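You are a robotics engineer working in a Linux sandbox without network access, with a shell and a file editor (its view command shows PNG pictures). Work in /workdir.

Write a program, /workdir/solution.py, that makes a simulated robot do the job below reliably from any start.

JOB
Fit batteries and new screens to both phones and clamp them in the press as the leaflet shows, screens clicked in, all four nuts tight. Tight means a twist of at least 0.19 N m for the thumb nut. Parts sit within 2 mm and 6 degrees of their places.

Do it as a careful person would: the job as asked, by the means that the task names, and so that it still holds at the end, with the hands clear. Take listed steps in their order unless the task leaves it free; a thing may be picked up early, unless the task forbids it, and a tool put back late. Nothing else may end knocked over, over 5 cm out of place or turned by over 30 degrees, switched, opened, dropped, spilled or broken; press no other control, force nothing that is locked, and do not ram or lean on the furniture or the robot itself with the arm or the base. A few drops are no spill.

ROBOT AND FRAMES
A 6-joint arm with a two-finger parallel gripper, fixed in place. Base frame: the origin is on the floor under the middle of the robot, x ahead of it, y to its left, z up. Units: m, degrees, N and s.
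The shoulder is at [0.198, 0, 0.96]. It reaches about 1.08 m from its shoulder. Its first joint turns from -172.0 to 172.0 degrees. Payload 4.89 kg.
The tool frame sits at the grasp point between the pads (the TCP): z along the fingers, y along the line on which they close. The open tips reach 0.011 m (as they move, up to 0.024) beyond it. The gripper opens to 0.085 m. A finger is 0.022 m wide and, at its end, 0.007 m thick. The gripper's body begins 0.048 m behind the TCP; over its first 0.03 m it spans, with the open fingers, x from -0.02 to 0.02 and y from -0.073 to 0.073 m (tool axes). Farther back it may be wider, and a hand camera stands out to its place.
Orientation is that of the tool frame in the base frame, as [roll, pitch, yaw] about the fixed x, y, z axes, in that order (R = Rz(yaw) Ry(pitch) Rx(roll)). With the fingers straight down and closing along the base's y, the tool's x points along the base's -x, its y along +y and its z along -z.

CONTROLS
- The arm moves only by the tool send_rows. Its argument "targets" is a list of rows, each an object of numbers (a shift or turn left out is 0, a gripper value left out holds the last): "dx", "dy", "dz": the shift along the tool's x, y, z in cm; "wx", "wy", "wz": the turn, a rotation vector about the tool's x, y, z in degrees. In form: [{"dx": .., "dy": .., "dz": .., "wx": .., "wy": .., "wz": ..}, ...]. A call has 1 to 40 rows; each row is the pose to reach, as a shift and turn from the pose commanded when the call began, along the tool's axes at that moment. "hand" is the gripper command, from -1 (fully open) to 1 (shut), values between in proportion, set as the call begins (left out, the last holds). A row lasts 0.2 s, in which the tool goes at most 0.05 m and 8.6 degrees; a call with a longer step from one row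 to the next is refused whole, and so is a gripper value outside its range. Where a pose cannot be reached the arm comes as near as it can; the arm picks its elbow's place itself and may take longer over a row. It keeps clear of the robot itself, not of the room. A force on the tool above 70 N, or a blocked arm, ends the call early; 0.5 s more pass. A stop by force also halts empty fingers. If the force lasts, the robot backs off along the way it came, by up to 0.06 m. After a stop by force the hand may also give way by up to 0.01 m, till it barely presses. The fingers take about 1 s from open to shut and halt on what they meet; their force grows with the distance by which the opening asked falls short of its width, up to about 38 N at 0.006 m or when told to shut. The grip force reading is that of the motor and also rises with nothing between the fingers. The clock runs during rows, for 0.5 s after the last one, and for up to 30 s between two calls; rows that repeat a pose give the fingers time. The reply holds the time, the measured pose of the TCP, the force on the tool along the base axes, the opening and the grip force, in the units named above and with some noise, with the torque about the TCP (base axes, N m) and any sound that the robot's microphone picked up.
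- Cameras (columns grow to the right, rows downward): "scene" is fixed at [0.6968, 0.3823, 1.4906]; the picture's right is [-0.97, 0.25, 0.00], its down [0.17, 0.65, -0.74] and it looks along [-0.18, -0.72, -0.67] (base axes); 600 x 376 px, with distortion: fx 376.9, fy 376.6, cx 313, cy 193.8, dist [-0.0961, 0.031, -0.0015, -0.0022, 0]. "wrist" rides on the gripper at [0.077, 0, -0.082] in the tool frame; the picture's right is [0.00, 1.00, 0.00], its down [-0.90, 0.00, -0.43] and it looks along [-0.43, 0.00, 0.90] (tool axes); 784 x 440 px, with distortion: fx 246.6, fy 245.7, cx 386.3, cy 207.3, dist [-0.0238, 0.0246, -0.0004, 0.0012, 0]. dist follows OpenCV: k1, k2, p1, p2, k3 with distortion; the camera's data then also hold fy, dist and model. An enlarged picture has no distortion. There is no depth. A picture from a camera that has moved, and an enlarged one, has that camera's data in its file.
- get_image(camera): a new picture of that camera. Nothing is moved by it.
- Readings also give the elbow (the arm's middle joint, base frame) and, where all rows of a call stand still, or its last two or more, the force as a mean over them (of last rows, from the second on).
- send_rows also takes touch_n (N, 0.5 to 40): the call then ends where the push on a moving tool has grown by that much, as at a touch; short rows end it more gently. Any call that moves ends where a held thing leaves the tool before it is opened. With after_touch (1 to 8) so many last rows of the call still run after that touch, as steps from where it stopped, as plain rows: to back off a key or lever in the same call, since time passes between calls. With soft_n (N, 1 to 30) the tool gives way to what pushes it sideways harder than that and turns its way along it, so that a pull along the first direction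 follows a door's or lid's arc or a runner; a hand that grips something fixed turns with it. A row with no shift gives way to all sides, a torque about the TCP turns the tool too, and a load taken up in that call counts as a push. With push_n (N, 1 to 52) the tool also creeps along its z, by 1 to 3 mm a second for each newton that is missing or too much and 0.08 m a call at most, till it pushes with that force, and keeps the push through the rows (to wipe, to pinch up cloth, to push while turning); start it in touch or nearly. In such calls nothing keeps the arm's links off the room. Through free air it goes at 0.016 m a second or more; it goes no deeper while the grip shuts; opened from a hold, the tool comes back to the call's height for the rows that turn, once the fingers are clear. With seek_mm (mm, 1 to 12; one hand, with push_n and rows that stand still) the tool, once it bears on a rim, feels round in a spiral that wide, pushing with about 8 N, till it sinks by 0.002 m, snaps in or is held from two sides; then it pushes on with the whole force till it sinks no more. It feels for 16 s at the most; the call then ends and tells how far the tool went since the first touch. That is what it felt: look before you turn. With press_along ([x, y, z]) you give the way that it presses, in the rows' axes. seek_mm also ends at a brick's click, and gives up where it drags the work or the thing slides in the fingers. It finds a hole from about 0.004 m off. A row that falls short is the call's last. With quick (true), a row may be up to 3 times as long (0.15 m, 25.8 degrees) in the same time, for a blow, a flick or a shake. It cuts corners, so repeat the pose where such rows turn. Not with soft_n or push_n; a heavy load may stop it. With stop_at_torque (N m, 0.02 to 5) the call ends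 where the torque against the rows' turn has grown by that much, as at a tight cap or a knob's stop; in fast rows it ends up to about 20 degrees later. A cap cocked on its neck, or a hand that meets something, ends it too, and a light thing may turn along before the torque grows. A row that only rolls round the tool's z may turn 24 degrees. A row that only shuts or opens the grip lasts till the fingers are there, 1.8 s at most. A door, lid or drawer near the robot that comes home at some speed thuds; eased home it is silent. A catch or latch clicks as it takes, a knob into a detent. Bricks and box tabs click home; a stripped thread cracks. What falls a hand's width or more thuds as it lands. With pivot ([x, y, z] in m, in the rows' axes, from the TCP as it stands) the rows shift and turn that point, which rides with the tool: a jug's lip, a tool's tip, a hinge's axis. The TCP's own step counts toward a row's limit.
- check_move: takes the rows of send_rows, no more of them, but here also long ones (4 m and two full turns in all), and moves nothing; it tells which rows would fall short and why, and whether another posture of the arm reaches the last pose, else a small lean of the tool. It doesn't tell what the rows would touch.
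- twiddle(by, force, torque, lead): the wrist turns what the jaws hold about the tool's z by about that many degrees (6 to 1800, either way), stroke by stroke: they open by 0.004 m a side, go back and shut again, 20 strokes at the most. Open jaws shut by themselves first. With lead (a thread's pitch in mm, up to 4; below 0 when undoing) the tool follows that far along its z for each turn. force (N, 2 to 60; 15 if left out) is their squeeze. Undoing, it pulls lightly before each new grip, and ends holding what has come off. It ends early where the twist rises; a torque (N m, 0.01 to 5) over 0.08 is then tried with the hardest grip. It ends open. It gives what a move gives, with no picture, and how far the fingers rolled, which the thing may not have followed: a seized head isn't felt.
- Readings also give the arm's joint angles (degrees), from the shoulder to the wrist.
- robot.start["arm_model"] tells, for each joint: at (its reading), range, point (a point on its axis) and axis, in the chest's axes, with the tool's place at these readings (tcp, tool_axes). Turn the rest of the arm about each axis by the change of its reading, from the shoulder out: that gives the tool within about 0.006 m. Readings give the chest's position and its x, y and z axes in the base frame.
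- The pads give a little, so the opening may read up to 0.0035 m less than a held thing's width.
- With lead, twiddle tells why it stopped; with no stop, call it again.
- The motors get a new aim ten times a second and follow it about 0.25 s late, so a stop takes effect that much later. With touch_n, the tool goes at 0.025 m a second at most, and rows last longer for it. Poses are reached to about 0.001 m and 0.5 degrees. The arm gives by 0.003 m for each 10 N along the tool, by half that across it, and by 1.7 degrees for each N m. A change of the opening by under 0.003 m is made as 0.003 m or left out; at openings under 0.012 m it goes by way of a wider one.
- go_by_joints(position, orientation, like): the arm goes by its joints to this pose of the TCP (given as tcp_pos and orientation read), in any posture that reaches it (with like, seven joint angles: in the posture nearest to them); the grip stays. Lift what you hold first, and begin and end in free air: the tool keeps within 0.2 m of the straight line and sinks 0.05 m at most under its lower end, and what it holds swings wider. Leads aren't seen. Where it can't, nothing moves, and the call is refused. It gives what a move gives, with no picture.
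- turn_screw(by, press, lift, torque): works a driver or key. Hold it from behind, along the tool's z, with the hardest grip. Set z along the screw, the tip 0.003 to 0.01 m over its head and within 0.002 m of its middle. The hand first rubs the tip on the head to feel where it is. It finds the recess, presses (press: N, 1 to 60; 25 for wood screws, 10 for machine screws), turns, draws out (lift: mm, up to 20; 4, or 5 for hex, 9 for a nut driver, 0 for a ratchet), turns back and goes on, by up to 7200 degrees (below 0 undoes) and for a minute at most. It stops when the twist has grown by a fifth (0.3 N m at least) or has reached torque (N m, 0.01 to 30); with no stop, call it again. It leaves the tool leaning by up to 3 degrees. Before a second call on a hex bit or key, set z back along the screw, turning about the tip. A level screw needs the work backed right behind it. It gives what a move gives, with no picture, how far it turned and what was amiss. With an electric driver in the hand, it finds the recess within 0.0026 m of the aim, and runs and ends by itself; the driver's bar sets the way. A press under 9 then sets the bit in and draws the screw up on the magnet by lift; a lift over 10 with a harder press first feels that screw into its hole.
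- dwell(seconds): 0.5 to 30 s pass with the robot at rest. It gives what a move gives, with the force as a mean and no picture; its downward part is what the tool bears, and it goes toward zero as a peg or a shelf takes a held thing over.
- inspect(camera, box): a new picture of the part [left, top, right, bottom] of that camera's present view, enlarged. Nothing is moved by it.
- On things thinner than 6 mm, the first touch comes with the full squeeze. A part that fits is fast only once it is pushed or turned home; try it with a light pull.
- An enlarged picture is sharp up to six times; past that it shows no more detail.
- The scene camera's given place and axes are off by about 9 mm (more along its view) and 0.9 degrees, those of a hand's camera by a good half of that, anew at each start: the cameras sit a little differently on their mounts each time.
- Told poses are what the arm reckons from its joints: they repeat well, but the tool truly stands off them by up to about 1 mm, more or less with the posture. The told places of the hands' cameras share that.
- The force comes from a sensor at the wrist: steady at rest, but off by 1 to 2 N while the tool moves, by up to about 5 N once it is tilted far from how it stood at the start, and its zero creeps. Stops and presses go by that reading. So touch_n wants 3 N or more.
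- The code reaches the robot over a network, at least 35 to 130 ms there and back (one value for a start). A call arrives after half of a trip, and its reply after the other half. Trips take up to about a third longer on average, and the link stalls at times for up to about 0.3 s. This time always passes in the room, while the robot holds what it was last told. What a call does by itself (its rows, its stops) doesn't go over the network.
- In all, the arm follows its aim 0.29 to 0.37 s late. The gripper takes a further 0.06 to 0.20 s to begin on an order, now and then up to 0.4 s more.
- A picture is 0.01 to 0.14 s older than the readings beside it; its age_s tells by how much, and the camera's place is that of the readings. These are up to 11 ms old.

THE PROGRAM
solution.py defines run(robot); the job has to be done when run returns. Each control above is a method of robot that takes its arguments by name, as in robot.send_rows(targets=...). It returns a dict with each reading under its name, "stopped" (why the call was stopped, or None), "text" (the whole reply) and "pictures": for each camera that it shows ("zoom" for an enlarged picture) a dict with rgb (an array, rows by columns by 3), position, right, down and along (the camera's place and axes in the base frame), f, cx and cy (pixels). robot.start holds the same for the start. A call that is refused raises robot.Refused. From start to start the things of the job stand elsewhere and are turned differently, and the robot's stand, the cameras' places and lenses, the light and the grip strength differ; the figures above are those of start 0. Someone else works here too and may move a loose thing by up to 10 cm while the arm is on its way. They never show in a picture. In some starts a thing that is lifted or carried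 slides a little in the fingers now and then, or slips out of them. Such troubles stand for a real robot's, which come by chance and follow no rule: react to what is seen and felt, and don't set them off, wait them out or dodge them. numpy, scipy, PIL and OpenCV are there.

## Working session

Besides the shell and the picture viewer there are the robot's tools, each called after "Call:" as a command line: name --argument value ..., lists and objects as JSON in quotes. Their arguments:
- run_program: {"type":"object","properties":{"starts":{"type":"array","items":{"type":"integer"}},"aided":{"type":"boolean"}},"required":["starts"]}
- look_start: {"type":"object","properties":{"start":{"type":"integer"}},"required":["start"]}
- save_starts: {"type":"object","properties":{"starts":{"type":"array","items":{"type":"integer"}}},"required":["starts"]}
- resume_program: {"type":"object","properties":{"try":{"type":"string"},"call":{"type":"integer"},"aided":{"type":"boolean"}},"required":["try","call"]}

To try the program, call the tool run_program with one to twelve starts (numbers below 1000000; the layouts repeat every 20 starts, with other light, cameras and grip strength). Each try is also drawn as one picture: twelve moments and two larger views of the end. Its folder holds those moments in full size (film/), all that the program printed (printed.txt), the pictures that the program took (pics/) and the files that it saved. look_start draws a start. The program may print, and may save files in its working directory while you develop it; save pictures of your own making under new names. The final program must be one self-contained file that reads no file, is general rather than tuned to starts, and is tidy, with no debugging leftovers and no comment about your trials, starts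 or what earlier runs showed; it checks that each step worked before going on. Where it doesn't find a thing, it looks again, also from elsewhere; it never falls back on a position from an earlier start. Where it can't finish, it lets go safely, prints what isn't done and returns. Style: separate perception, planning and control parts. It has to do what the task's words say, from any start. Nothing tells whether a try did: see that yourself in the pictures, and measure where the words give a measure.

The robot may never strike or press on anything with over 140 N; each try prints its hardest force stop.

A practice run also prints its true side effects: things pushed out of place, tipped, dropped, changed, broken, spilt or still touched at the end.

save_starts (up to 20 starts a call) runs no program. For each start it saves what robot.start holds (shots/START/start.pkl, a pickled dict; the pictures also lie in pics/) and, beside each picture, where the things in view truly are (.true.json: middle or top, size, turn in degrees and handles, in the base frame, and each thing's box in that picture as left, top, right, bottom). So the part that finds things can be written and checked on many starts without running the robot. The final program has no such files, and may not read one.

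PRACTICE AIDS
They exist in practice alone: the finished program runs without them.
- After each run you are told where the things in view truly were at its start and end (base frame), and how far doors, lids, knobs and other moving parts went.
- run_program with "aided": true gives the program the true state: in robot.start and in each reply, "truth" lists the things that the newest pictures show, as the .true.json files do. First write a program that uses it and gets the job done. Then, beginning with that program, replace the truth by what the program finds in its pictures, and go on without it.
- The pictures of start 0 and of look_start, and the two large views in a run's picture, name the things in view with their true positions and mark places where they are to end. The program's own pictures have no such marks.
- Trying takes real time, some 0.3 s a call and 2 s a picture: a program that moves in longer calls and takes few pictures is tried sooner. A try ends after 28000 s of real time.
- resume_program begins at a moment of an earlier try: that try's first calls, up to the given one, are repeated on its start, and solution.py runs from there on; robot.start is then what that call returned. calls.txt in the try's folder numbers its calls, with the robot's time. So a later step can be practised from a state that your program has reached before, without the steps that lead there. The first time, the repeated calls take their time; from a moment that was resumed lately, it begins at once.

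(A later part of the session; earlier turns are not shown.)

Call:
run_program --starts '[20,21,24,25]' --aided true

```text
start 20: the program ran to its end; ended at 603 s after 441 calls; force stops 0; side effects: none; picture: runs/033_start20/film.png
truly, at the start (base frame, m): gold phone body middle [0.619, -0.244, 0.756], turned -133.0 degrees; slim battery middle [0.774, -0.284, 0.755], turned -133.0 degrees; silicone pad middle [0.74, -0.116, 0.755], turned -133.0 degrees; press plate middle [0.746, -0.365, 0.757], turned -133.0 degrees; washer middle [0.801, -0.226, 0.754], turned -133.0 degrees; washer middle [0.835, -0.19, 0.754], turned -133.0 degrees; blue phone body middle [0.32, -0.531, 0.756], turned -131.0 degrees; slim battery middle [0.375, -0.681, 0.755], turned -131.0 degrees; silicone pad middle [0.205, -0.664, 0.755], turned -131.0 degrees; press plate middle [0.453, -0.645, 0.757], turned -131.0 degrees; white screen middle [0.679, -0.18, 0.754], turned -133.0 degrees; thumb nut middle [0.912, -0.31, 0.752], turned 81.0 degrees; thumb nut middle [0.84, -0.059, 0.747], turned -150.0 degrees; black screen middle [0.263, -0.598, 0.754], turned -131.0 degrees; thumb nut middle [0.665, -0.599, 0.747], turned -140.0 degrees; thumb nut middle [0.44, -0.521, 0.747], turned -152.0 degrees
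truly, at the end (base frame, m): gold phone body middle [0.619, -0.244, 0.756], turned -133.0 degrees; slim battery middle [0.774, -0.284, 0.755], turned -133.0 degrees; silicone pad middle [0.74, -0.116, 0.755], turned -133.0 degrees; press plate middle [0.473, -0.344, 0.744], turned 135.0 degrees; washer middle [0.781, -0.421, 0.746], turned 55.0 degrees; washer middle [0.835, -0.19, 0.754], turned -133.0 degrees; blue phone body middle [0.32, -0.531, 0.756], turned -131.0 degrees; slim battery middle [0.375, -0.681, 0.755], turned -131.0 degrees; silicone pad middle [0.205, -0.664, 0.755], turned -131.0 degrees; press plate middle [0.453, -0.645, 0.757], turned -131.0 degrees; white screen middle [0.679, -0.18, 0.754], turned -133.0 degrees; thumb nut middle [0.912, -0.31, 0.752], turned 81.0 degrees; thumb nut middle [0.84, -0.059, 0.747], turned -150.0 degrees; black screen middle [0.263, -0.598, 0.754], turned -131.0 degrees; thumb nut middle [0.665, -0.599, 0.747], turned -140.0 degrees; thumb nut middle [0.44, -0.521, 0.747], turned -152.0 degrees

start 21: the program ran to its end; ended at 2618 s after 1879 calls; force stops 1, the hardest at 74 N; side effects: none; picture: runs/033_start21/film.png
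truly, at the start (base frame, m): gold phone body middle [0.568, -0.23, 0.756], turned -135.0 degrees; slim battery middle [0.722, -0.273, 0.755], turned -135.0 degrees; silicone pad middle [0.691, -0.104, 0.755], turned -135.0 degrees; press plate middle [0.693, -0.353, 0.757], turned -135.0 degrees; washer middle [0.75, -0.216, 0.754], turned -135.0 degrees; washer middle [0.785, -0.18, 0.754], turned -135.0 degrees; blue phone body middle [0.312, -0.469, 0.756], turned -137.0 degrees; slim battery middle [0.351, -0.625, 0.755], turned -137.0 degrees; silicone pad middle [0.184, -0.589, 0.755], turned -137.0 degrees; press plate middle [0.432, -0.597, 0.757], turned -137.0 degrees; washer middle [0.294, -0.651, 0.754], turned -137.0 degrees; washer middle [0.257, -0.685, 0.754], turned -137.0 degrees; white screen middle [0.629, -0.167, 0.754], turned -135.0 degrees; thumb nut middle [0.942, -0.314, 0.747], turned 87.0 degrees; thumb nut middle [0.837, -0.349, 0.747], turned -81.0 degrees; black screen middle [0.248, -0.529, 0.754], turned -137.0 degrees
truly, at the end (base frame, m): gold phone body middle [0.568, -0.23, 0.756], turned -135.0 degrees; slim battery middle [0.722, -0.273, 0.755], turned -135.0 degrees; silicone pad middle [0.691, -0.104, 0.755], turned -135.0 degrees; press plate middle [0.693, -0.353, 0.757], turned -135.0 degrees; washer middle [0.75, -0.216, 0.754], turned -135.0 degrees; washer middle [0.785, -0.18, 0.754], turned -135.0 degrees; blue phone body middle [0.312, -0.469, 0.756], turned -137.0 degrees; slim battery middle [0.351, -0.625, 0.755], turned -137.0 degrees; silicone pad middle [0.184, -0.589, 0.755], turned -137.0 degrees; press plate middle [0.43, -0.315, 0.744], turned 135.0 degrees; washer middle [0.413, -0.615, 0.746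], turned -135.0 degrees; washer middle [0.257, -0.685, 0.754], turned -137.0 degrees; white screen middle [0.629, -0.167, 0.754], turned -135.0 degrees; thumb nut middle [0.942, -0.314, 0.747], turned 87.0 degrees; thumb nut middle [0.837, -0.349, 0.747], turned -81.0 degrees; black screen middle [0.248, -0.529, 0.754], turned -137.0 degrees

start 24: the program ran to its end; ended at 1815 s after 1468 calls; force stops 3, the hardest at 70 N; side effects: none; picture: runs/033_start24/film.png
truly, at the start (base frame, m): gold phone body middle [0.63, -0.172, 0.756], turned -135.0 degrees; slim battery middle [0.784, -0.216, 0.755], turned -135.0 degrees; silicone pad middle [0.754, -0.047, 0.755], turned -135.0 degrees; press plate middle [0.754, -0.296, 0.757], turned -135.0 degrees; washer middle [0.812, -0.159, 0.754], turned -135.0 degrees; washer middle [0.848, -0.124, 0.754], turned -135.0 degrees; blue phone body middle [0.37, -0.432, 0.756], turned -135.0 degrees; slim battery middle [0.414, -0.586, 0.755], turned -135.0 degrees; silicone pad middle [0.245, -0.556, 0.755], turned -135.0 degrees; press plate middle [0.494, -0.556, 0.757], turned -135.0 degrees; washer middle [0.357, -0.614, 0.754], turned -135.0 degrees; washer middle [0.322, -0.65, 0.754], turned -135.0 degrees; white screen middle [0.692, -0.11, 0.754], turned -135.0 degrees; thumb nut middle [0.983, -0.301, 0.747], turned 38.0 degrees; thumb nut middle [0.994, -0.166, 0.747], turned -31.0 degrees; black screen middle [0.308, -0.494, 0.754], turned -135.0 degrees
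truly, at the end (base frame, m): gold phone body middle [0.63, -0.172, 0.756], turned -135.0 degrees; slim battery middle [0.784, -0.216, 0.755], turned -135.0 degrees; silicone pad middle [0.754, -0.047, 0.755], turned -135.0 degrees; press plate middle [0.754, -0.296, 0.757], turned -135.0 degrees; washer middle [0.812, -0.159, 0.754], turned -135.0 degrees; washer middle [0.848, -0.124, 0.754], turned -135.0 degrees; blue phone body middle [0.37, -0.432, 0.756], turned -135.0 degrees; slim battery middle [0.414, -0.587, 0.755], turned -135.0 degrees; silicone pad middle [0.246, -0.557, 0.755], turned -135.0 degrees; press plate middle [0.471, -0.274, 0.744], turned 135.0 degrees; washer middle [0.492, -0.552, 0.754], turned -157.0 degrees; washer middle [0.322, -0.65, 0.754], turned -135.0 degrees; white screen middle [0.692, -0.11, 0.754], turned -135.0 degrees; thumb nut middle [0.983, -0.301, 0.747], turned 38.0 degrees; thumb nut middle [0.994, -0.166, 0.747], turned -31.0 degrees; black screen middle [0.308, -0.495, 0.754], turned -135.0 degrees

start 25: the program ran to its end; ended at 353 s after 267 calls; force stops 0; side effects: none; picture: runs/033_start25/film.png
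truly, at the start (base frame, m): gold phone body middle [0.618, -0.099, 0.756], turned -137.0 degrees; slim battery middle [0.771, -0.148, 0.755], turned -137.0 degrees; silicone pad middle [0.746, 0.022, 0.755], turned -137.0 degrees; press plate middle [0.738, -0.227, 0.757], turned -137.0 degrees; washer middle [0.8, -0.092, 0.754], turned -137.0 degrees; washer middle [0.837, -0.057, 0.754], turned -137.0 degrees; blue phone body middle [0.384, -0.333, 0.756], turned -138.0 degrees; slim battery middle [0.419, -0.489, 0.755], turned -138.0 degrees; silicone pad middle [0.253, -0.45, 0.755], turned -138.0 degrees; press plate middle [0.501, -0.463, 0.757], turned -138.0 degrees; washer middle [0.361, -0.514, 0.754], turned -138.0 degrees; washer middle [0.324, -0.548, 0.754], turned -138.0 degrees; white screen middle [0.682, -0.039, 0.754], turned -137.0 degrees; thumb nut middle [0.96, -0.25, 0.747], turned -17.0 degrees; thumb nut middle [0.854, -0.197, 0.752], turned -45.0 degrees; black screen middle [0.318, -0.392, 0.754], turned -138.0 degrees
truly, at the end (base frame, m): gold phone body middle [0.618, -0.099, 0.756], turned -137.0 degrees; slim battery middle [0.771, -0.148, 0.755], turned -137.0 degrees; silicone pad middle [0.746, 0.022, 0.755], turned -137.0 degrees; press plate middle [0.738, -0.227, 0.757], turned -137.0 degrees; washer middle [0.8, -0.092, 0.754], turned -137.0 degrees; washer middle [0.837, -0.057, 0.754], turned -137.0 degrees; blue phone body middle [0.384, -0.333, 0.756], turned -138.0 degrees; slim battery middle [0.419, -0.489, 0.755], turned -138.0 degrees; silicone pad middle [0.253, -0.45, 0.755], turned -138.0 degrees; press plate middle [0.472, -0.204, 0.744], turned 135.0 degrees; washer middle [0.465, -0.463, 0.746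], turned -111.0 degrees; washer middle [0.324, -0.548, 0.754], turned -138.0 degrees; white screen middle [0.682, -0.039, 0.754], turned -137.0 degrees; thumb nut middle [0.96, -0.25, 0.747], turned -17.0 degrees; thumb nut middle [0.854, -0.197, 0.752], turned -45.0 degrees; black screen middle [0.318, -0.392, 0.754], turned -138.0 degrees
```

```bash
cd /workdir; grep -h "NOTE\|Traceback\|Error" runs/033*/trace.txt | head; for s in 20 21 24 25; do echo $s $(grep -c PINCH runs/033_start$s/trace.txt); done; python3 - <<'E'
import glob,collections
c=collections.defaultdict(lambda:collections.defaultdict(list))
for f in sorted(glob.glob('runs/033*/trace.txt')):
    for l in open(f):
        if l.startswith('PINCH'):
            w=l.split(); c[w[1]][f[14:16]].append('+' if w[-1]=='OK' else '-')
for k in sorted(c): print(k,{s:''.join(v) for s,v in c[k].items()})
E
grep -h PINCH runs/033_start21/trace.txt | sort | cut -c7-170
```

```text
NOTE lost
NOTE lost
20 13
21 54
24 54
25 6
A {'20': '+', '21': '------', '24': '+++---', '25': '+'}
B {'20': '-', '21': '------', '24': '+-++-+'}
C {'20': '+', '21': '------', '24': '-+---+', '25': '-'}
D {'20': '++', '21': '------', '24': '---+++'}
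E {'20': '+', '21': '+-----', '24': '---+--'}
F {'20': '++', '21': '------', '24': '+-+-++', '25': '+'}
G {'20': '-', '21': '+-----', '24': '-+---+', '25': '+'}
H {'20': '++', '21': '+-----', '24': '+++++-', '25': '-'}
I {'20': '--', '21': '+-----', '24': '-++-+-', '25': '-'}
A -15 -30 z-9.1 dz8.4 F5.1 [14 -1 30]t0 20.9/1.3(-0.2) 18.4/2.1(-0.1) 15.7/1.9(-0.1) 12.4/1.8(0.0) [14 -2 30]t0 --
A -15 0 z-9.3 dz8.1 F6.8 [14 -1 30]t0 21.6/1.8(0.1) 18.0/1.1(0.2) 15.1/2.3(0.3) 12.8/1.6(0.3) [14 -2 30]t0 --
A -15 30 z-1.2 dz0.3 F6.5 [12 0 22]t0 21.6/0.1(0.1) 16.7/6.0(0.3) 16.7/20.6(0.4) 16.7/25.9(0.4) [13 0 23]t0 --
A -15 30 z-9.0 dz8.1 F6.1 [14 0 30]t0 20.9/1.2(0.2) 18.4/2.3(0.0) 16.0/2.1(0.1) 12.4/1.8(0.1) [14 -1 30]t0 --
A 15 0 z-9.3 dz8.0 F6.7 [-12  0 30]t0 21.2/2.2(0.6) 18.7/2.2(0.7) 15.1/1.7(0.4) 12.8/2.4(0.5) [-12 -2 31]t0 --
A 15 30 z-8.4 dz7.4 F6.4 [-14  0 30]t0 21.6/1.9(0.1) 18.0/2.3(-0.1) 15.7/2.1(-0.1) 12.1/1.1(0.0) [-13  0 31]t0 --
B -15 0 z-9.1 dz8.5 F7.1 [12 0 30]t0 21.6/1.2(0.2) 18.0/1.8(0.3) 15.7/2.0(0.4) 12.8/1.7(0.4) [12 -1 31]t0 --
B -15 0 z-9.4 dz8.7 F6.6 [12 -1 30]t0 20.9/2.5(0.3) 18.4/1.8(0.4) 16.0/1.8(0.4) 12.4/1.5(0.5) [12 -2 31]t0 --
B -15 15 z-0.3 dz-0.1 F6.1 [ 9 -1 23]t0 20.9/0.7(0.2) 16.7/2.0(0.2) 14.8/0.1(0.8) 12.1/0.0(2.1) [ 14 -23 32]t0 --
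B -15 30 z-8.5 dz8.0 F6.1 [12 0 31]t0 22.0/2.3(0.1) 18.4/2.1(0.2) 15.7/1.7(0.3) 12.4/1.8(0.3) [12 -1 31]t0 --
B 15 -15 z-0.9 dz0.5 F8.1 [-9 0 23]t0 21.6/0.1(0.1) 18.7/0.1(0.3) 12.4/2.9(1.5) 12.4/3.2(1.5) [-6 0 25]t0 --
B 15 -15 z-8.8 dz8.4 F6.7 [-11  0 31]t0 21.6/1.7(0.0) 18.0/2.4(0.2) 15.1/1.1(0.3) 12.8/2.1(0.4) [-10 -2 32]t0 --
C -15 0 z-8.9 dz8.9 F5.4 [11 0 31]t0 20.9/2.5(0.1) 18.4/2.4(0.2) 16.0/2.3(0.3) 12.4/1.3(0.3) [11 -2 31]t0 --
C 15 -15 z-0.9 dz0.8 F8.0 [-7 -1 23]t0 21.6/0.0(0.1) 16.4/1.4(0.3) 12.8/3.3(1.3) 12.8/3.7(1.3) [-6 0 25]t0 --
C 15 -15 z-9.2 dz9.0 F6.6 [-9 -1 31]t0 20.9/1.1(0.1) 18.4/2.2(0.3) 16.0/2.2(0.3) 12.4/1.4(0.3) [-8 -3 32]t0 --
C 15 -30 z-9.0 dz8.7 F7.2 [-9 -1 31]t0 21.6/0.8(0.0) 18.0/1.9(0.4) 15.7/1.7(0.4) 12.1/1.6(0.5) [-9 -2 32]t0 --
C 15 15 z-8.8 dz8.6 F6.4 [-9 0 31]t0 21.6/1.5(0.2) 18.0/1.8(0.2) 15.7/2.5(0.4) 12.1/2.2(0.3) [-8 -2 32]t0 --
C 15 30 z-9.1 dz9.0 F6.9 [-9 0 31]t0 21.2/1.8(0.1) 18.7/1.9(0.2) 15.1/1.7(0.3) 12.8/1.5(0.3) [-9 -1 32]t0 --
D -28 15 z-8.5 dz7.6 F6.4 [14 0 30]t0 21.6/2.0(0.1) 18.0/2.0(0.2) 15.1/1.7(0.3) 12.8/1.4(0.3) [15 -1 30]t0 --
D -28 30 z-0.7 dz-0.2 F6.6 [11 1 22]t0 21.2/1.9(0.1) 17.3/4.4(0.3) 14.8/0.1(2.3) 12.1/0.1(2.6) [12 0 25]t0 --
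D -28 30 z-8.9 dz7.9 F5.9 [15 0 29]t0 21.2/1.7(0.3) 18.4/1.5(0.4) 14.8/2.0(0.5) 12.4/1.6(0.5) [15 -1 30]t0 --
D -28 30 z-9.6 dz8.7 F6.4 [16 0 29]t0 20.9/1.7(0.1) 18.4/2.1(0.3) 14.8/2.2(0.3) 12.4/2.3(0.3) [16 -1 29]t0 --
D 28 15 z-9.0 dz8.0 F7.1 [-14  0 30]t0 21.2/1.0(0.1) 18.7/1.9(0.2) 15.1/1.5(0.3) 12.4/1.3(0.3) [-12 -1 31]t0 --
D 28 30 z-1.1 dz0.2 F6.8 [-10  1 23]t0 18.4/1.4(0.4) 17.3/4.6(0.4) 15.1/0.6(0.4) 12.1/0.1(0.5) [-3 0 27]t0 --
E -28 15 z-8.9 dz8.8 F5.9 [14 0 30]t0 21.2/1.6(0.0) 18.7/2.4(0.1) 15.1/1.6(0.2) 12.8/2.1(0.2) [14 -1 30]t0 --
E -28 30 z-9.5 dz9.3 F6.5 [14 -1 30]t0 21.2/2.1(0.2) 18.4/2.4(0.3) 14.8/1.8(0.3) 12.4/2.0(0.4) [14 -1 30]t0 --
E 28 -30 z-1.2 dz1.0 F7.5 [-9 -1 24]t0 19.6/0.3(0.4) 16.4/2.7(0.3) 16.4/6.7(0.3) 16.4/24.0(0.3) [-8 0 24]t0 OK
E 28 0 z-8.9 --
E 28 15 z-9.1 dz9.0 F6.5 [-12  0 31]t0 21.6/2.7(-0.1) 18.0/2.3(0.0) 15.7/1.2(0.1) 12.8/2.0(0.3) [-12 -1 32]t0 --
E 28 30 z-8.8 dz8.6 F7.2 [-12  0 31]t0 20.9/1.5(0.1) 18.4/3.0(0.2) 16.0/2.5(0.3) 12.4/1.8(0.3) [-12 -1 31]t0 --
F -15 15 z-0.8 dz0.2 F10.9 [11 -1 23]t0 19.6/3.3(0.1) 17.3/0.1(0.2) 14.8/0.0(2.2) 11.5/0.0(2.3) [10 -4 25]t0 --
F 15 -15 z-8.8 dz7.9 F11.2 [-11  0 30]t0 21.6/1.9(0.0) 18.4/3.8(0.3) 16.0/2.5(0.5) 13.1/3.9(0.5) [-11 -3 31]t0 --
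F 15 0 z-8.8 dz8.0 F11.2 [-11  0 31]t0 21.6/2.1(0.0) 18.4/3.5(0.2) 16.0/3.9(0.2) 13.1/3.8(0.1) [-11 -3 31]t0 --
F 15 0 z-9.5 dz8.8 F11.4 [-11  0 31]t0 21.2/2.4(-0.1) 18.7/3.0(0.0) 16.0/3.9(0.1) 12.8/3.9(0.1) [-10 -3 31]t0 --
F 15 30 z-9.1 dz8.2 F10.2 [-11  1 31]t0 21.2/2.3(0.3) 19.3/4.4(0.1) 16.4/4.0(0.3) 13.1/4.7(0.4) [-11 -3 31]t0 --
F 15 30 z-9.4 dz8.4 F11.2 [-12  0 30]t0 21.6/2.2(0.0) 18.4/3.9(0.1) 16.4/4.0(0.0) 13.7/5.1(0.1) [-11 -4 31]t0 --
G -15 -15 z-9.2 dz8.3 F5.7 [13 -1 30]t0 20.9/1.8(0.1) 10.1/1.0(0.3) [13 -2 30]t0 --
G -15 -15 z-9.2 dz8.6 F6.0 [13 0 30]t0 20.0/1.1(-0.1) 8.5/2.0(0.2) [13 -2 31]t0 --
G -15 15 z-9.4 dz8.6 F6.0 [14 -1 30]t0 20.0/1.6(0.1) 8.5/1.8(0.3) [14 -2 30]t0 --
G 15 0 z-1.1 dz0.5 F7.9 [-9 -1 23]t0 18.4/0.4(0.2) 8.8/0.0(2.3) [-8 0 26]t0 --
G 15 15 z-1.4 dz0.6 F6.5 [-9 0 23]t0 20.3/0.1(0.1) 16.7/26.7(0.6) [-9 -1 24]t0 OK
G 15 30 z-9.1 dz8.4 F7.2 [-12  0 31]t0 20.3/2.4(-0.2) 9.2/2.2(0.2) [-11 -1 31]t0 --
H -8 -30 z-1.1 dz0.3 F7.0 [10 0 22]t0 21.6/1.0(0.4) 16.7/3.4(0.5) 16.4/44.2(0.5) 16.7/23.0(0.5) [10 0 23]t0 OK
H 8 -30 z-8.6 dz8.1 F6.6 [-11  0 31]t0 21.6/2.1(-0.1) 18.0/1.3(0.1) 15.7/1.7(0.2) 12.1/2.2(0.1) [-10 -3 31]t0 --
H 8 -30 z-9.1 dz8.6 F6.6 [-10 -1 31]t0 21.2/2.0(-0.2) 18.7/2.0(-0.1) 15.1/0.9(-0.1) 12.4/1.8(0.0) [-9 -2 31]t0 --
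H 8 0 z-9.1 dz8.4 F7.5 [-9 0 31]t0 21.2/1.3(0.1) 18.7/1.6(0.3) 15.1/2.3(0.1) 12.4/2.1(0.2) [-9 -2 31]t0 --
H 8 30 z-8.9 dz8.0 F6.6 [-10  0 31]t0 21.2/1.8(0.1) 18.4/1.9(0.1) 14.8/2.4(0.2) 12.4/1.7(0.4) [-10 -1 31]t0 --
H 8 30 z-9.4 dz8.3 F6.9 [-9 0 31]t0 20.9/2.0(0.1) 18.4/1.4(0.6) 15.7/2.7(0.6) 12.4/1.9(0.7) [-9 -1 31]t0 --
I -40 -15 z-9.2 dz8.4 F5.8 [16 -1 28]t0 21.2/1.7(0.1) 18.7/1.8(0.1) 15.1/1.7(0.3) 12.4/1.5(0.3) [16 -2 28]t0 --
I -40 -30 z-1.0 dz0.6 F5.7 [11 -1 22]t0 21.6/0.0(0.1) 16.4/3.0(0.1) 16.4/6.3(0.3) 16.4/23.9(0.3) [11 0 23]t0 OK
I -40 0 z-8.9 dz8.3 F6.3 [16 0 28]t0 22.0/2.0(0.1) 18.4/1.8(0.1) 15.7/1.6(0.1) 12.4/1.8(0.2) [16 -1 28]t0 --
I -40 15 z-8.8 dz8.3 F5.5 [16 -1 29]t0 21.2/1.6(0.0) 18.7/1.9(0.0) 15.1/2.5(0.1) 12.8/2.0(0.2) [16 -2 29]t0 --
I -40 30 z-9.0 dz8.6 F6.3 [16 0 28]t0 21.2/2.4(0.0) 18.4/2.4(0.0) 15.1/1.6(0.1) 12.4/1.6(0.1) [16 -1 28]t0 --
I 40 15 z-9.0 dz8.6 F7.7 [-14  0 30]t0 21.6/2.3(-0.2) 18.0/2.8(-0.1) 15.7/2.4(0.0) 12.1/2.2(-0.1) [-14 -2 30]t0 --
```

```bash
cd /workdir; grep -h PINCH runs/033_start2[045]/trace.txt | grep -E "dz-?[01]\." | sort | cut -c7-150; python3 tmp/show.py 033_start24 400 2>&1 | tail -1; sed -n 1,30p tmp/show.py
```

```text
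A -15 -15 z-1.1 dz0.3 F6.3 [12 0 23]t0 22.0/0.0(0.2) 16.3/1.9(0.4) 16.3/38.8(0.4) 16.3/20.1(0.4) [12 0 23]t0 OK
A -15 -30 z-0.8 dz-0.0 F5.4 [11 0 23]t0 20.1/0.4(0.1) 16.7/2.2(0.3) 16.3/16.3(0.3) 16.3/23.6(0.3) [11 0 23]t0 OK
A -15 -30 z-1.0 dz-0.1 F7.5 [12 1 22]t0 19.0/0.7(0.2) 16.3/2.6(0.3) 16.3/16.7(0.5) 16.3/26.7(0.6) [12 0 23]t0 OK
A -15 0 z-0.3 dz-0.5 F6.4 [11 0 23]t0 20.5/0.1(0.0) 17.5/4.9(0.2) 17.1/18.2(0.3) 17.1/22.5(0.6) [12 -1 24]t0 --
A -15 0 z-0.9 dz-0.1 F6.2 [12 0 23]t0 18.6/0.0(0.2) 17.1/2.5(0.2) 10.6/0.1(1.7) 10.6/0.0(1.7) [11 0 25]t0 --
A -15 30 z-0.7 dz-0.6 F6.3 [11 0 23]t0 19.8/1.1(0.3) 16.7/7.0(0.4) 16.3/38.8(0.5) 16.3/14.9(0.6) [11 0 24]t0 OK
A -15 30 z-0.9 dz-0.3 F6.0 [11 1 23]t0 19.4/1.0(0.3) 18.6/0.1(0.6) 16.3/38.8(0.5) 16.7/21.1(0.7) [11 0 24]t0 OK
A 15 15 z-1.2 dz0.2 F7.5 [-11  1 23]t0 21.3/0.0(0.1) 17.5/2.6(0.3) 17.1/18.2(0.3) 17.1/22.4(0.3) [-11  0 23]t0 --
B -15 -15 z-0.5 dz-0.2 F6.4 [ 9 0 24]t0 21.3/0.0(0.1) 16.3/1.2(0.2) 16.3/38.5(0.3) 16.3/20.1(0.3) [ 8 0 24]t0 OK
B -15 -15 z-0.6 dz0.1 F6.4 [ 9 0 24]t0 20.9/0.0(0.1) 18.2/0.6(0.2) 11.0/0.7(1.9) 11.0/1.0(1.9) [ 8 0 26]t0 --
B -15 -30 z-0.5 dz0.0 F6.5 [ 9 0 24]t0 19.8/1.2(0.2) 16.7/6.3(0.3) 15.2/0.0(1.7) 12.2/0.0(2.0) [ 7 9 26]t0 --
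B -15 15 z-0.4 dz-0.1 F6.1 [ 9 -1 24]t0 21.7/0.1(0.1) 16.3/2.5(0.3) 16.3/38.4(0.4) 16.3/20.7(0.5) [ 9 0 24]t0 OK
B 15 -30 z-1.0 dz0.3 F6.9 [-10  0 23]t0 19.4/1.9(0.2) 16.7/6.7(0.4) 16.7/6.0(0.4) 16.7/20.5(0.4) [-9 0 24]t0 OK
B 15 0 z-1.2 dz0.6 F7.4 [-8 0 23]t0 19.7/0.6(0.3) 17.3/4.8(0.6) 13.3/1.1(1.7) 13.3/0.7(1.7) [-8 0 25]t0 --
B 15 15 z-1.0 dz0.6 F7.0 [-9 0 24]t0 17.5/2.4(0.1) 17.5/1.8(0.1) 16.3/38.4(0.2) 16.3/20.2(0.2) [-9 0 24]t0 OK
C -15 -30 z-0.2 dz0.2 F6.9 [ 8 -1 24]t0 18.6/2.0(0.2) 16.3/7.7(0.3) 16.3/7.6(0.3) 16.3/21.3(0.3) [ 8 -1 24]t0 OK
C -15 15 z-0.6 dz0.5 F6.4 [ 8 1 24]t0 21.3/0.1(0.1) 16.3/1.0(0.3) 14.8/0.0(2.3) 12.2/0.2(2.3) [ 8 3 26]t0 --
C -15 15 z-0.7 dz0.5 F5.8 [ 7 1 24]t0 20.4/0.8(0.3) 16.3/0.1(0.4) 16.3/27.7(0.5) 16.3/20.0(0.7) [ 7 0 24]t0 OK
C -15 30 z-0.6 dz0.7 F6.6 [ 8 1 24]t0 17.1/1.2(0.2) 16.3/1.5(0.1) 16.3/16.8(0.2) 16.3/21.8(0.2) [ 7 0 25]t0 OK
C -15 30 z-1.0 dz1.0 F6.1 [ 8 0 24]t0 18.6/1.2(0.2) 18.6/1.4(0.2) 15.2/0.5(1.2) 13.3/0.0(1.9) [ 8 0 26]t0 --
C 15 0 z-1.0 dz0.9 F7.4 [-8 1 24]t0 19.8/1.5(0.2) 16.0/4.2(0.5) 16.0/3.5(0.5) 10.3/2.7(1.8) [-6 0 26]t0 --
C 15 15 z-1.1 dz0.7 F7.6 [-7 2 24]t0 21.1/0.0(0.1) 16.3/1.6(0.3) 15.0/0.8(1.3) 9.2/0.0(2.3) [-6 1 26]t0 --
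C 15 30 z-1.3 dz1.3 F7.8 [-8 1 24]t0 20.1/1.9(0.1) 16.3/5.9(0.1) 14.8/0.0(2.0) 12.2/0.2(2.0) [-7 0 27]t0 --
D -28 -30 z-0.6 dz-0.4 F7.3 [11 -1 23]t0 19.8/1.3(0.2) 16.7/0.1(0.3) 16.7/17.8(0.5) 16.7/23.1(0.5) [10 0 24]t0 OK
D -28 -30 z-1.0 dz-0.0 F5.2 [10 -1 23]t0 20.1/1.5(0.2) 16.7/2.9(0.3) 16.7/14.8(0.3) 16.7/23.6(0.3) [10 1 23]t0 OK
D -28 0 z-0.5 dz-0.3 F6.5 [11 -1 23]t0 21.7/2.1(0.1) 17.5/0.1(0.2) 14.8/0.1(0.4) 12.2/0.1(0.5) [ 4 0 27]t0 --
D -28 0 z-0.8 dz-0.1 F6.4 [11 0 23]t0 22.0/0.0(0.1) 18.2/1.2(0.2) 11.8/1.2(2.1) 11.8/0.7(2.1) [12 -1 25]t0 --
D -28 15 z-0.8 dz0.1 F6.5 [10 0 24]t0 17.1/1.1(0.2) 16.3/1.1(0.2) 16.3/38.6(0.4) 16.3/20.3(0.4) [11 0 24]t0 OK
D 28 -30 z-0.5 dz-0.3 F7.7 [-10  0 24]t0 21.7/0.1(0.1) 16.3/2.6(0.3) 16.7/38.8(0.3) 16.7/20.4(0.3) [-10  0 24]t0 OK
D 28 -30 z-0.5 dz-0.5 F8.4 [-10 -1 23]t0 20.7/0.7(0.2) 16.7/0.0(0.3) 16.7/18.6(1.1) 16.7/23.6(0.8) [-10  0 24]t0 OK
E -28 -15 z-0.8 dz0.7 F6.7 [ 9 0 24]t0 19.8/0.3(0.3) 18.6/0.0(0.2) 15.6/0.0(2.3) 12.5/0.0(2.3) [ 6 4 28]t0 --
E -28 -30 z-0.8 dz0.5 F7.3 [ 9 0 24]t0 19.8/1.6(0.2) 18.6/0.0(0.2) 16.3/39.2(0.5) 16.3/20.7(0.5) [10 0 24]t0 OK
E -28 15 z-0.8 dz0.6 F6.5 [10 0 23]t0 21.3/0.1(0.1) 16.7/1.9(0.6) 14.4/0.0(2.1) 11.8/0.4(2.0) [10 7 26]t0 --
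E -28 15 z-1.0 dz0.9 F6.2 [10 0 23]t0 18.7/1.5(0.2) 16.7/4.0(0.3) 16.7/3.8(0.3) 16.7/20.6(0.3) [ 9 0 24]t0 OK
E 28 -15 z-0.5 dz0.3 F7.9 [-9 0 24]t0 20.1/2.1(0.2) 16.7/5.9(0.3) 14.4/8.2(1.5) 8.7/0.1(2.0) [-9 0 26]t0 --
F -15 -30 z-1.0 dz0.2 F9.3 [11 0 23]t0 20.4/1.7(0.2) 16.7/1.4(0.3) 16.7/16.1(0.4) 16.7/23.0(0.4) [12 0 23]t0 OK
F -15 0 z-0.6 dz-0.2 F10.3 [11 1 23]t0 21.7/0.6(0.0) 17.9/1.2(0.2) 17.9/18.4(0.4) 17.9/23.4(0.4) [11 0 23]t0 OK
F -15 15 z-1.3 dz0.4 F9.5 [11 1 22]t0 20.4/1.7(0.2) 16.7/1.5(0.3) 16.3/35.1(0.4) 16.3/20.7(0.4) [11 0 23]t0 OK
F -15 15 z-1.5 dz0.9 F10.8 [12 1 23]t0 20.1/2.7(0.2) 16.7/4.9(0.3) 16.7/17.0(0.4) 16.3/22.8(0.4) [12 1 24]t0 OK
F -15 30 z-1.3 dz0.5 F10.2 [10 1 23]t0 19.4/2.2(0.2) 16.7/7.0(0.3) 16.3/35.4(1.4) 16.3/20.5(0.7) [10 0 24]t1 OK
F 15 -15 z-1.1 dz0.2 F11.7 [-10  1 23]t0 20.9/0.0(0.1) 17.5/5.7(0.3) 17.5/18.9(0.4) 10.3/0.1(1.9) [-9 0 26]t0 --
F 15 -15 z-1.3 dz0.2 F12.8 [-10  1 23]t0 20.1/2.6(0.3) 16.7/2.0(0.6) 16.7/5.0(0.5) 16.7/22.8(0.5) [-9 0 24]t0 OK
F 15 -30 z-0.7 dz0.1 F11.8 [-10  0 24]t0 19.8/1.9(0.2) 16.7/6.1(0.0) 16.7/18.6(0.0) 16.7/22.9(0.1) [-10  0 24]t0 OK
F 15 15 z-0.9 dz0.0 F11.8 [-10  0 23]t0 20.9/0.1(0.3) 17.9/0.3(0.4) 15.2/0.7(1.7) 9.9/0.1(2.1) [-9 -1 26]t0 --
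G -15 -30 z-0.8 dz0.1 F6.6 [11 0 23]t0 17.1/3.3(0.3) 8.0/0.0(2.3) [11 2 26]t0 --
G -15 -30 z-0.9 dz0.3 F7.1 [11 -1 23]t0 19.8/0.0(0.2) 16.3/23.9(0.3) [11 0 24]t0 OK
G -15 -30 z-1.0 dz0.4 F6.8 [11 0 23]t0 20.5/0.1(0.1) 9.9/0.0(2.3) [11 0 26]t0 --
G -15 30 z-1.1 dz0.6 F6.3 [10 0 24]t0 19.4/0.0(0.0) 16.3/24.0(0.5) [11 0 24]t0 OK
G -15 30 z-1.3 dz0.6 F5.5 [11 1 23]t0 19.7/0.2(0.2) 7.1/0.2(0.3) [49 -2 16]t38 --
G 15 -15 z-0.6 dz-0.5 F7.3 [-11  0 23]t0 20.9/1.6(0.4) 17.5/26.6(0.7) [-10  0 24]t0 --
G 15 -30 z-0.6 dz-0.3 F6.9 [-10  0 23]t0 19.8/0.1(0.4) 9.9/0.0(2.2) [-9 10 26]t0 --
G 15 -30 z-0.8 dz-0.1 F7.5 [-9 0 23]t0 20.4/0.0(0.1) 16.3/28.3(0.3) [-8 0 24]t0 OK
H -8 -15 z-0.4 dz-0.3 F6.4 [ 9 0 23]t0 18.6/1.2(0.3) 18.6/1.7(0.3) 17.5/17.4(0.4) 12.2/0.1(2.4) [ 9 0 26]t0 --
H -8 -15 z-1.2 dz0.8 F5.9 [10 -1 23]t0 20.1/0.2(0.0) 16.7/2.1(0.3) 16.3/5.6(0.3) 16.3/20.8(0.4) [10 0 23]t0 OK
H -8 0 z-0.9 dz0.3 F6.1 [11 0 23]t0 17.5/1.5(0.3) 17.1/4.9(0.3) 16.7/18.4(0.5) 16.3/21.8(0.6) [10 1 24]t0 OK
H -8 15 z-0.8 dz0.2 F6.0 [ 9 0 23]t0 19.7/1.0(0.1) 17.3/3.5(0.2) 16.3/16.6(0.4) 16.3/23.7(0.6) [10 -1 23]t0 OK
H 8 -15 z-0.8 dz0.0 F7.7 [-9 1 23]t0 20.1/1.7(0.1) 17.7/4.6(0.3) 3.7/0.0(2.3) 11.6/0.1(2.0) [-8 5 25]t0 --
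H 8 15 z-0.2 dz-0.4 F7.0 [-11  1 23]t0 19.8/1.7(0.2) 17.1/5.7(0.1) 16.7/16.9(0.2) 16.7/22.6(0.1) [-10  0 24]t0 OK
H 8 15 z-1.0 dz0.3 F6.6 [-10  0 23]t0 21.7/0.1(0.2) 17.1/2.8(0.2) 16.3/38.8(0.5) 16.3/21.0(0.3) [-9 0 24]t0 OK
H 8 30 z-0.9 dz0.0 F6.6 [-9 0 23]t0 20.9/0.8(0.1) 18.2/1.6(0.3) 16.3/39.1(0.5) 16.3/20.2(0.6) [-9 0 24]t0 OK
H 8 30 z-1.1 dz0.5 F7.0 [-10  0 23]t0 18.6/1.0(0.2) 18.6/1.8(0.2) 16.3/38.5(0.4) 16.3/20.5(0.4) [-9 0 24]t0 OK
I -40 -15 z-0.8 dz0.3 F5.7 [ 9 0 24]t0 20.1/0.1(0.1) 16.7/2.4(0.2) 15.0/0.0(0.4) 11.9/0.2(0.4) [-36  1 67]t34 --
I -40 0 z-0.7 dz0.1 F6.4 [10 1 24]t0 17.1/0.4(0.1) 16.7/1.3(0.2) 11.8/0.0(0.3) 11.8/0.1(0.3) [-4 -1 36]t0 --
I -40 0 z-0.9 dz0.4 F6.9 [11 0 23]t0 21.7/0.0(0.1) 16.7/3.0(0.2) 16.3/39.2(0.5) 16.3/20.4(0.4) [10 0 24]t0 OK
I -40 15 z-1.2 dz0.7 F6.7 [10 0 24]t0 22.0/0.1(0.0) 16.7/2.6(0.3) 16.7/39.1(0.4) 16.7/20.5(0.6) [11 0 24]t0 OK
I -40 30 z-0.7 dz0.2 F6.0 [ 9 -1 24]t0 20.4/0.6(0.1) 16.7/2.2(0.2) 15.3/0.1(0.3) 12.2/0.0(0.3) [-2 1 34]t0 --
I 40 -15 z-1.0 dz0.4 F7.7 [-10  1 23]t0 19.8/1.2(0.2) 16.3/5.8(0.1) 16.3/17.3(0.1) 16.3/21.2(0.1) [-10  0 24]t0 OK
I 40 -15 z-1.3 dz0.6 F8.2 [-10 -1 23]t0 17.1/2.1(0.2) 17.1/2.0(0.2) 12.5/1.5(0.0) 12.5/1.4(0.0) [-5 0 28]t0 --
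I 40 0 z-1.7 dz0.9 F8.1 [-10  0 23]t0 19.4/3.6(0.2) 17.1/7.1(0.4) 14.8/0.1(0.4) 11.8/0.0(0.4) [ 3 3 35]t0 --
I 40 15 z-0.9 dz0.3 F8.1 [-10  2 23]t0 19.0/0.5(0.3) 15.6/1.7(0.4) 15.6/1.5(0.4) 12.2/0.1(0.4) [ 9 -15 50]t0 --
from data import *
R=Run('runs/'+sys.argv[1]); ims=[]; names=[]
for a in sys.argv[2:]:
    if ':' in a: R=Run('runs/'+a.split(':')[0]); a=a.split(':')[1]
    i=min(range(len(R.log)),key=lambda i:(R.log[i]['call']<int(a))*10000+abs(R.log[i]['call']-int(a)))
    ims.append(R.view(i).rgb); names.append(f"{R.log[i]['call']} pic {i} {R.log[i]['tag'][:30]}")
montage(ims,2,784,names=names)
```

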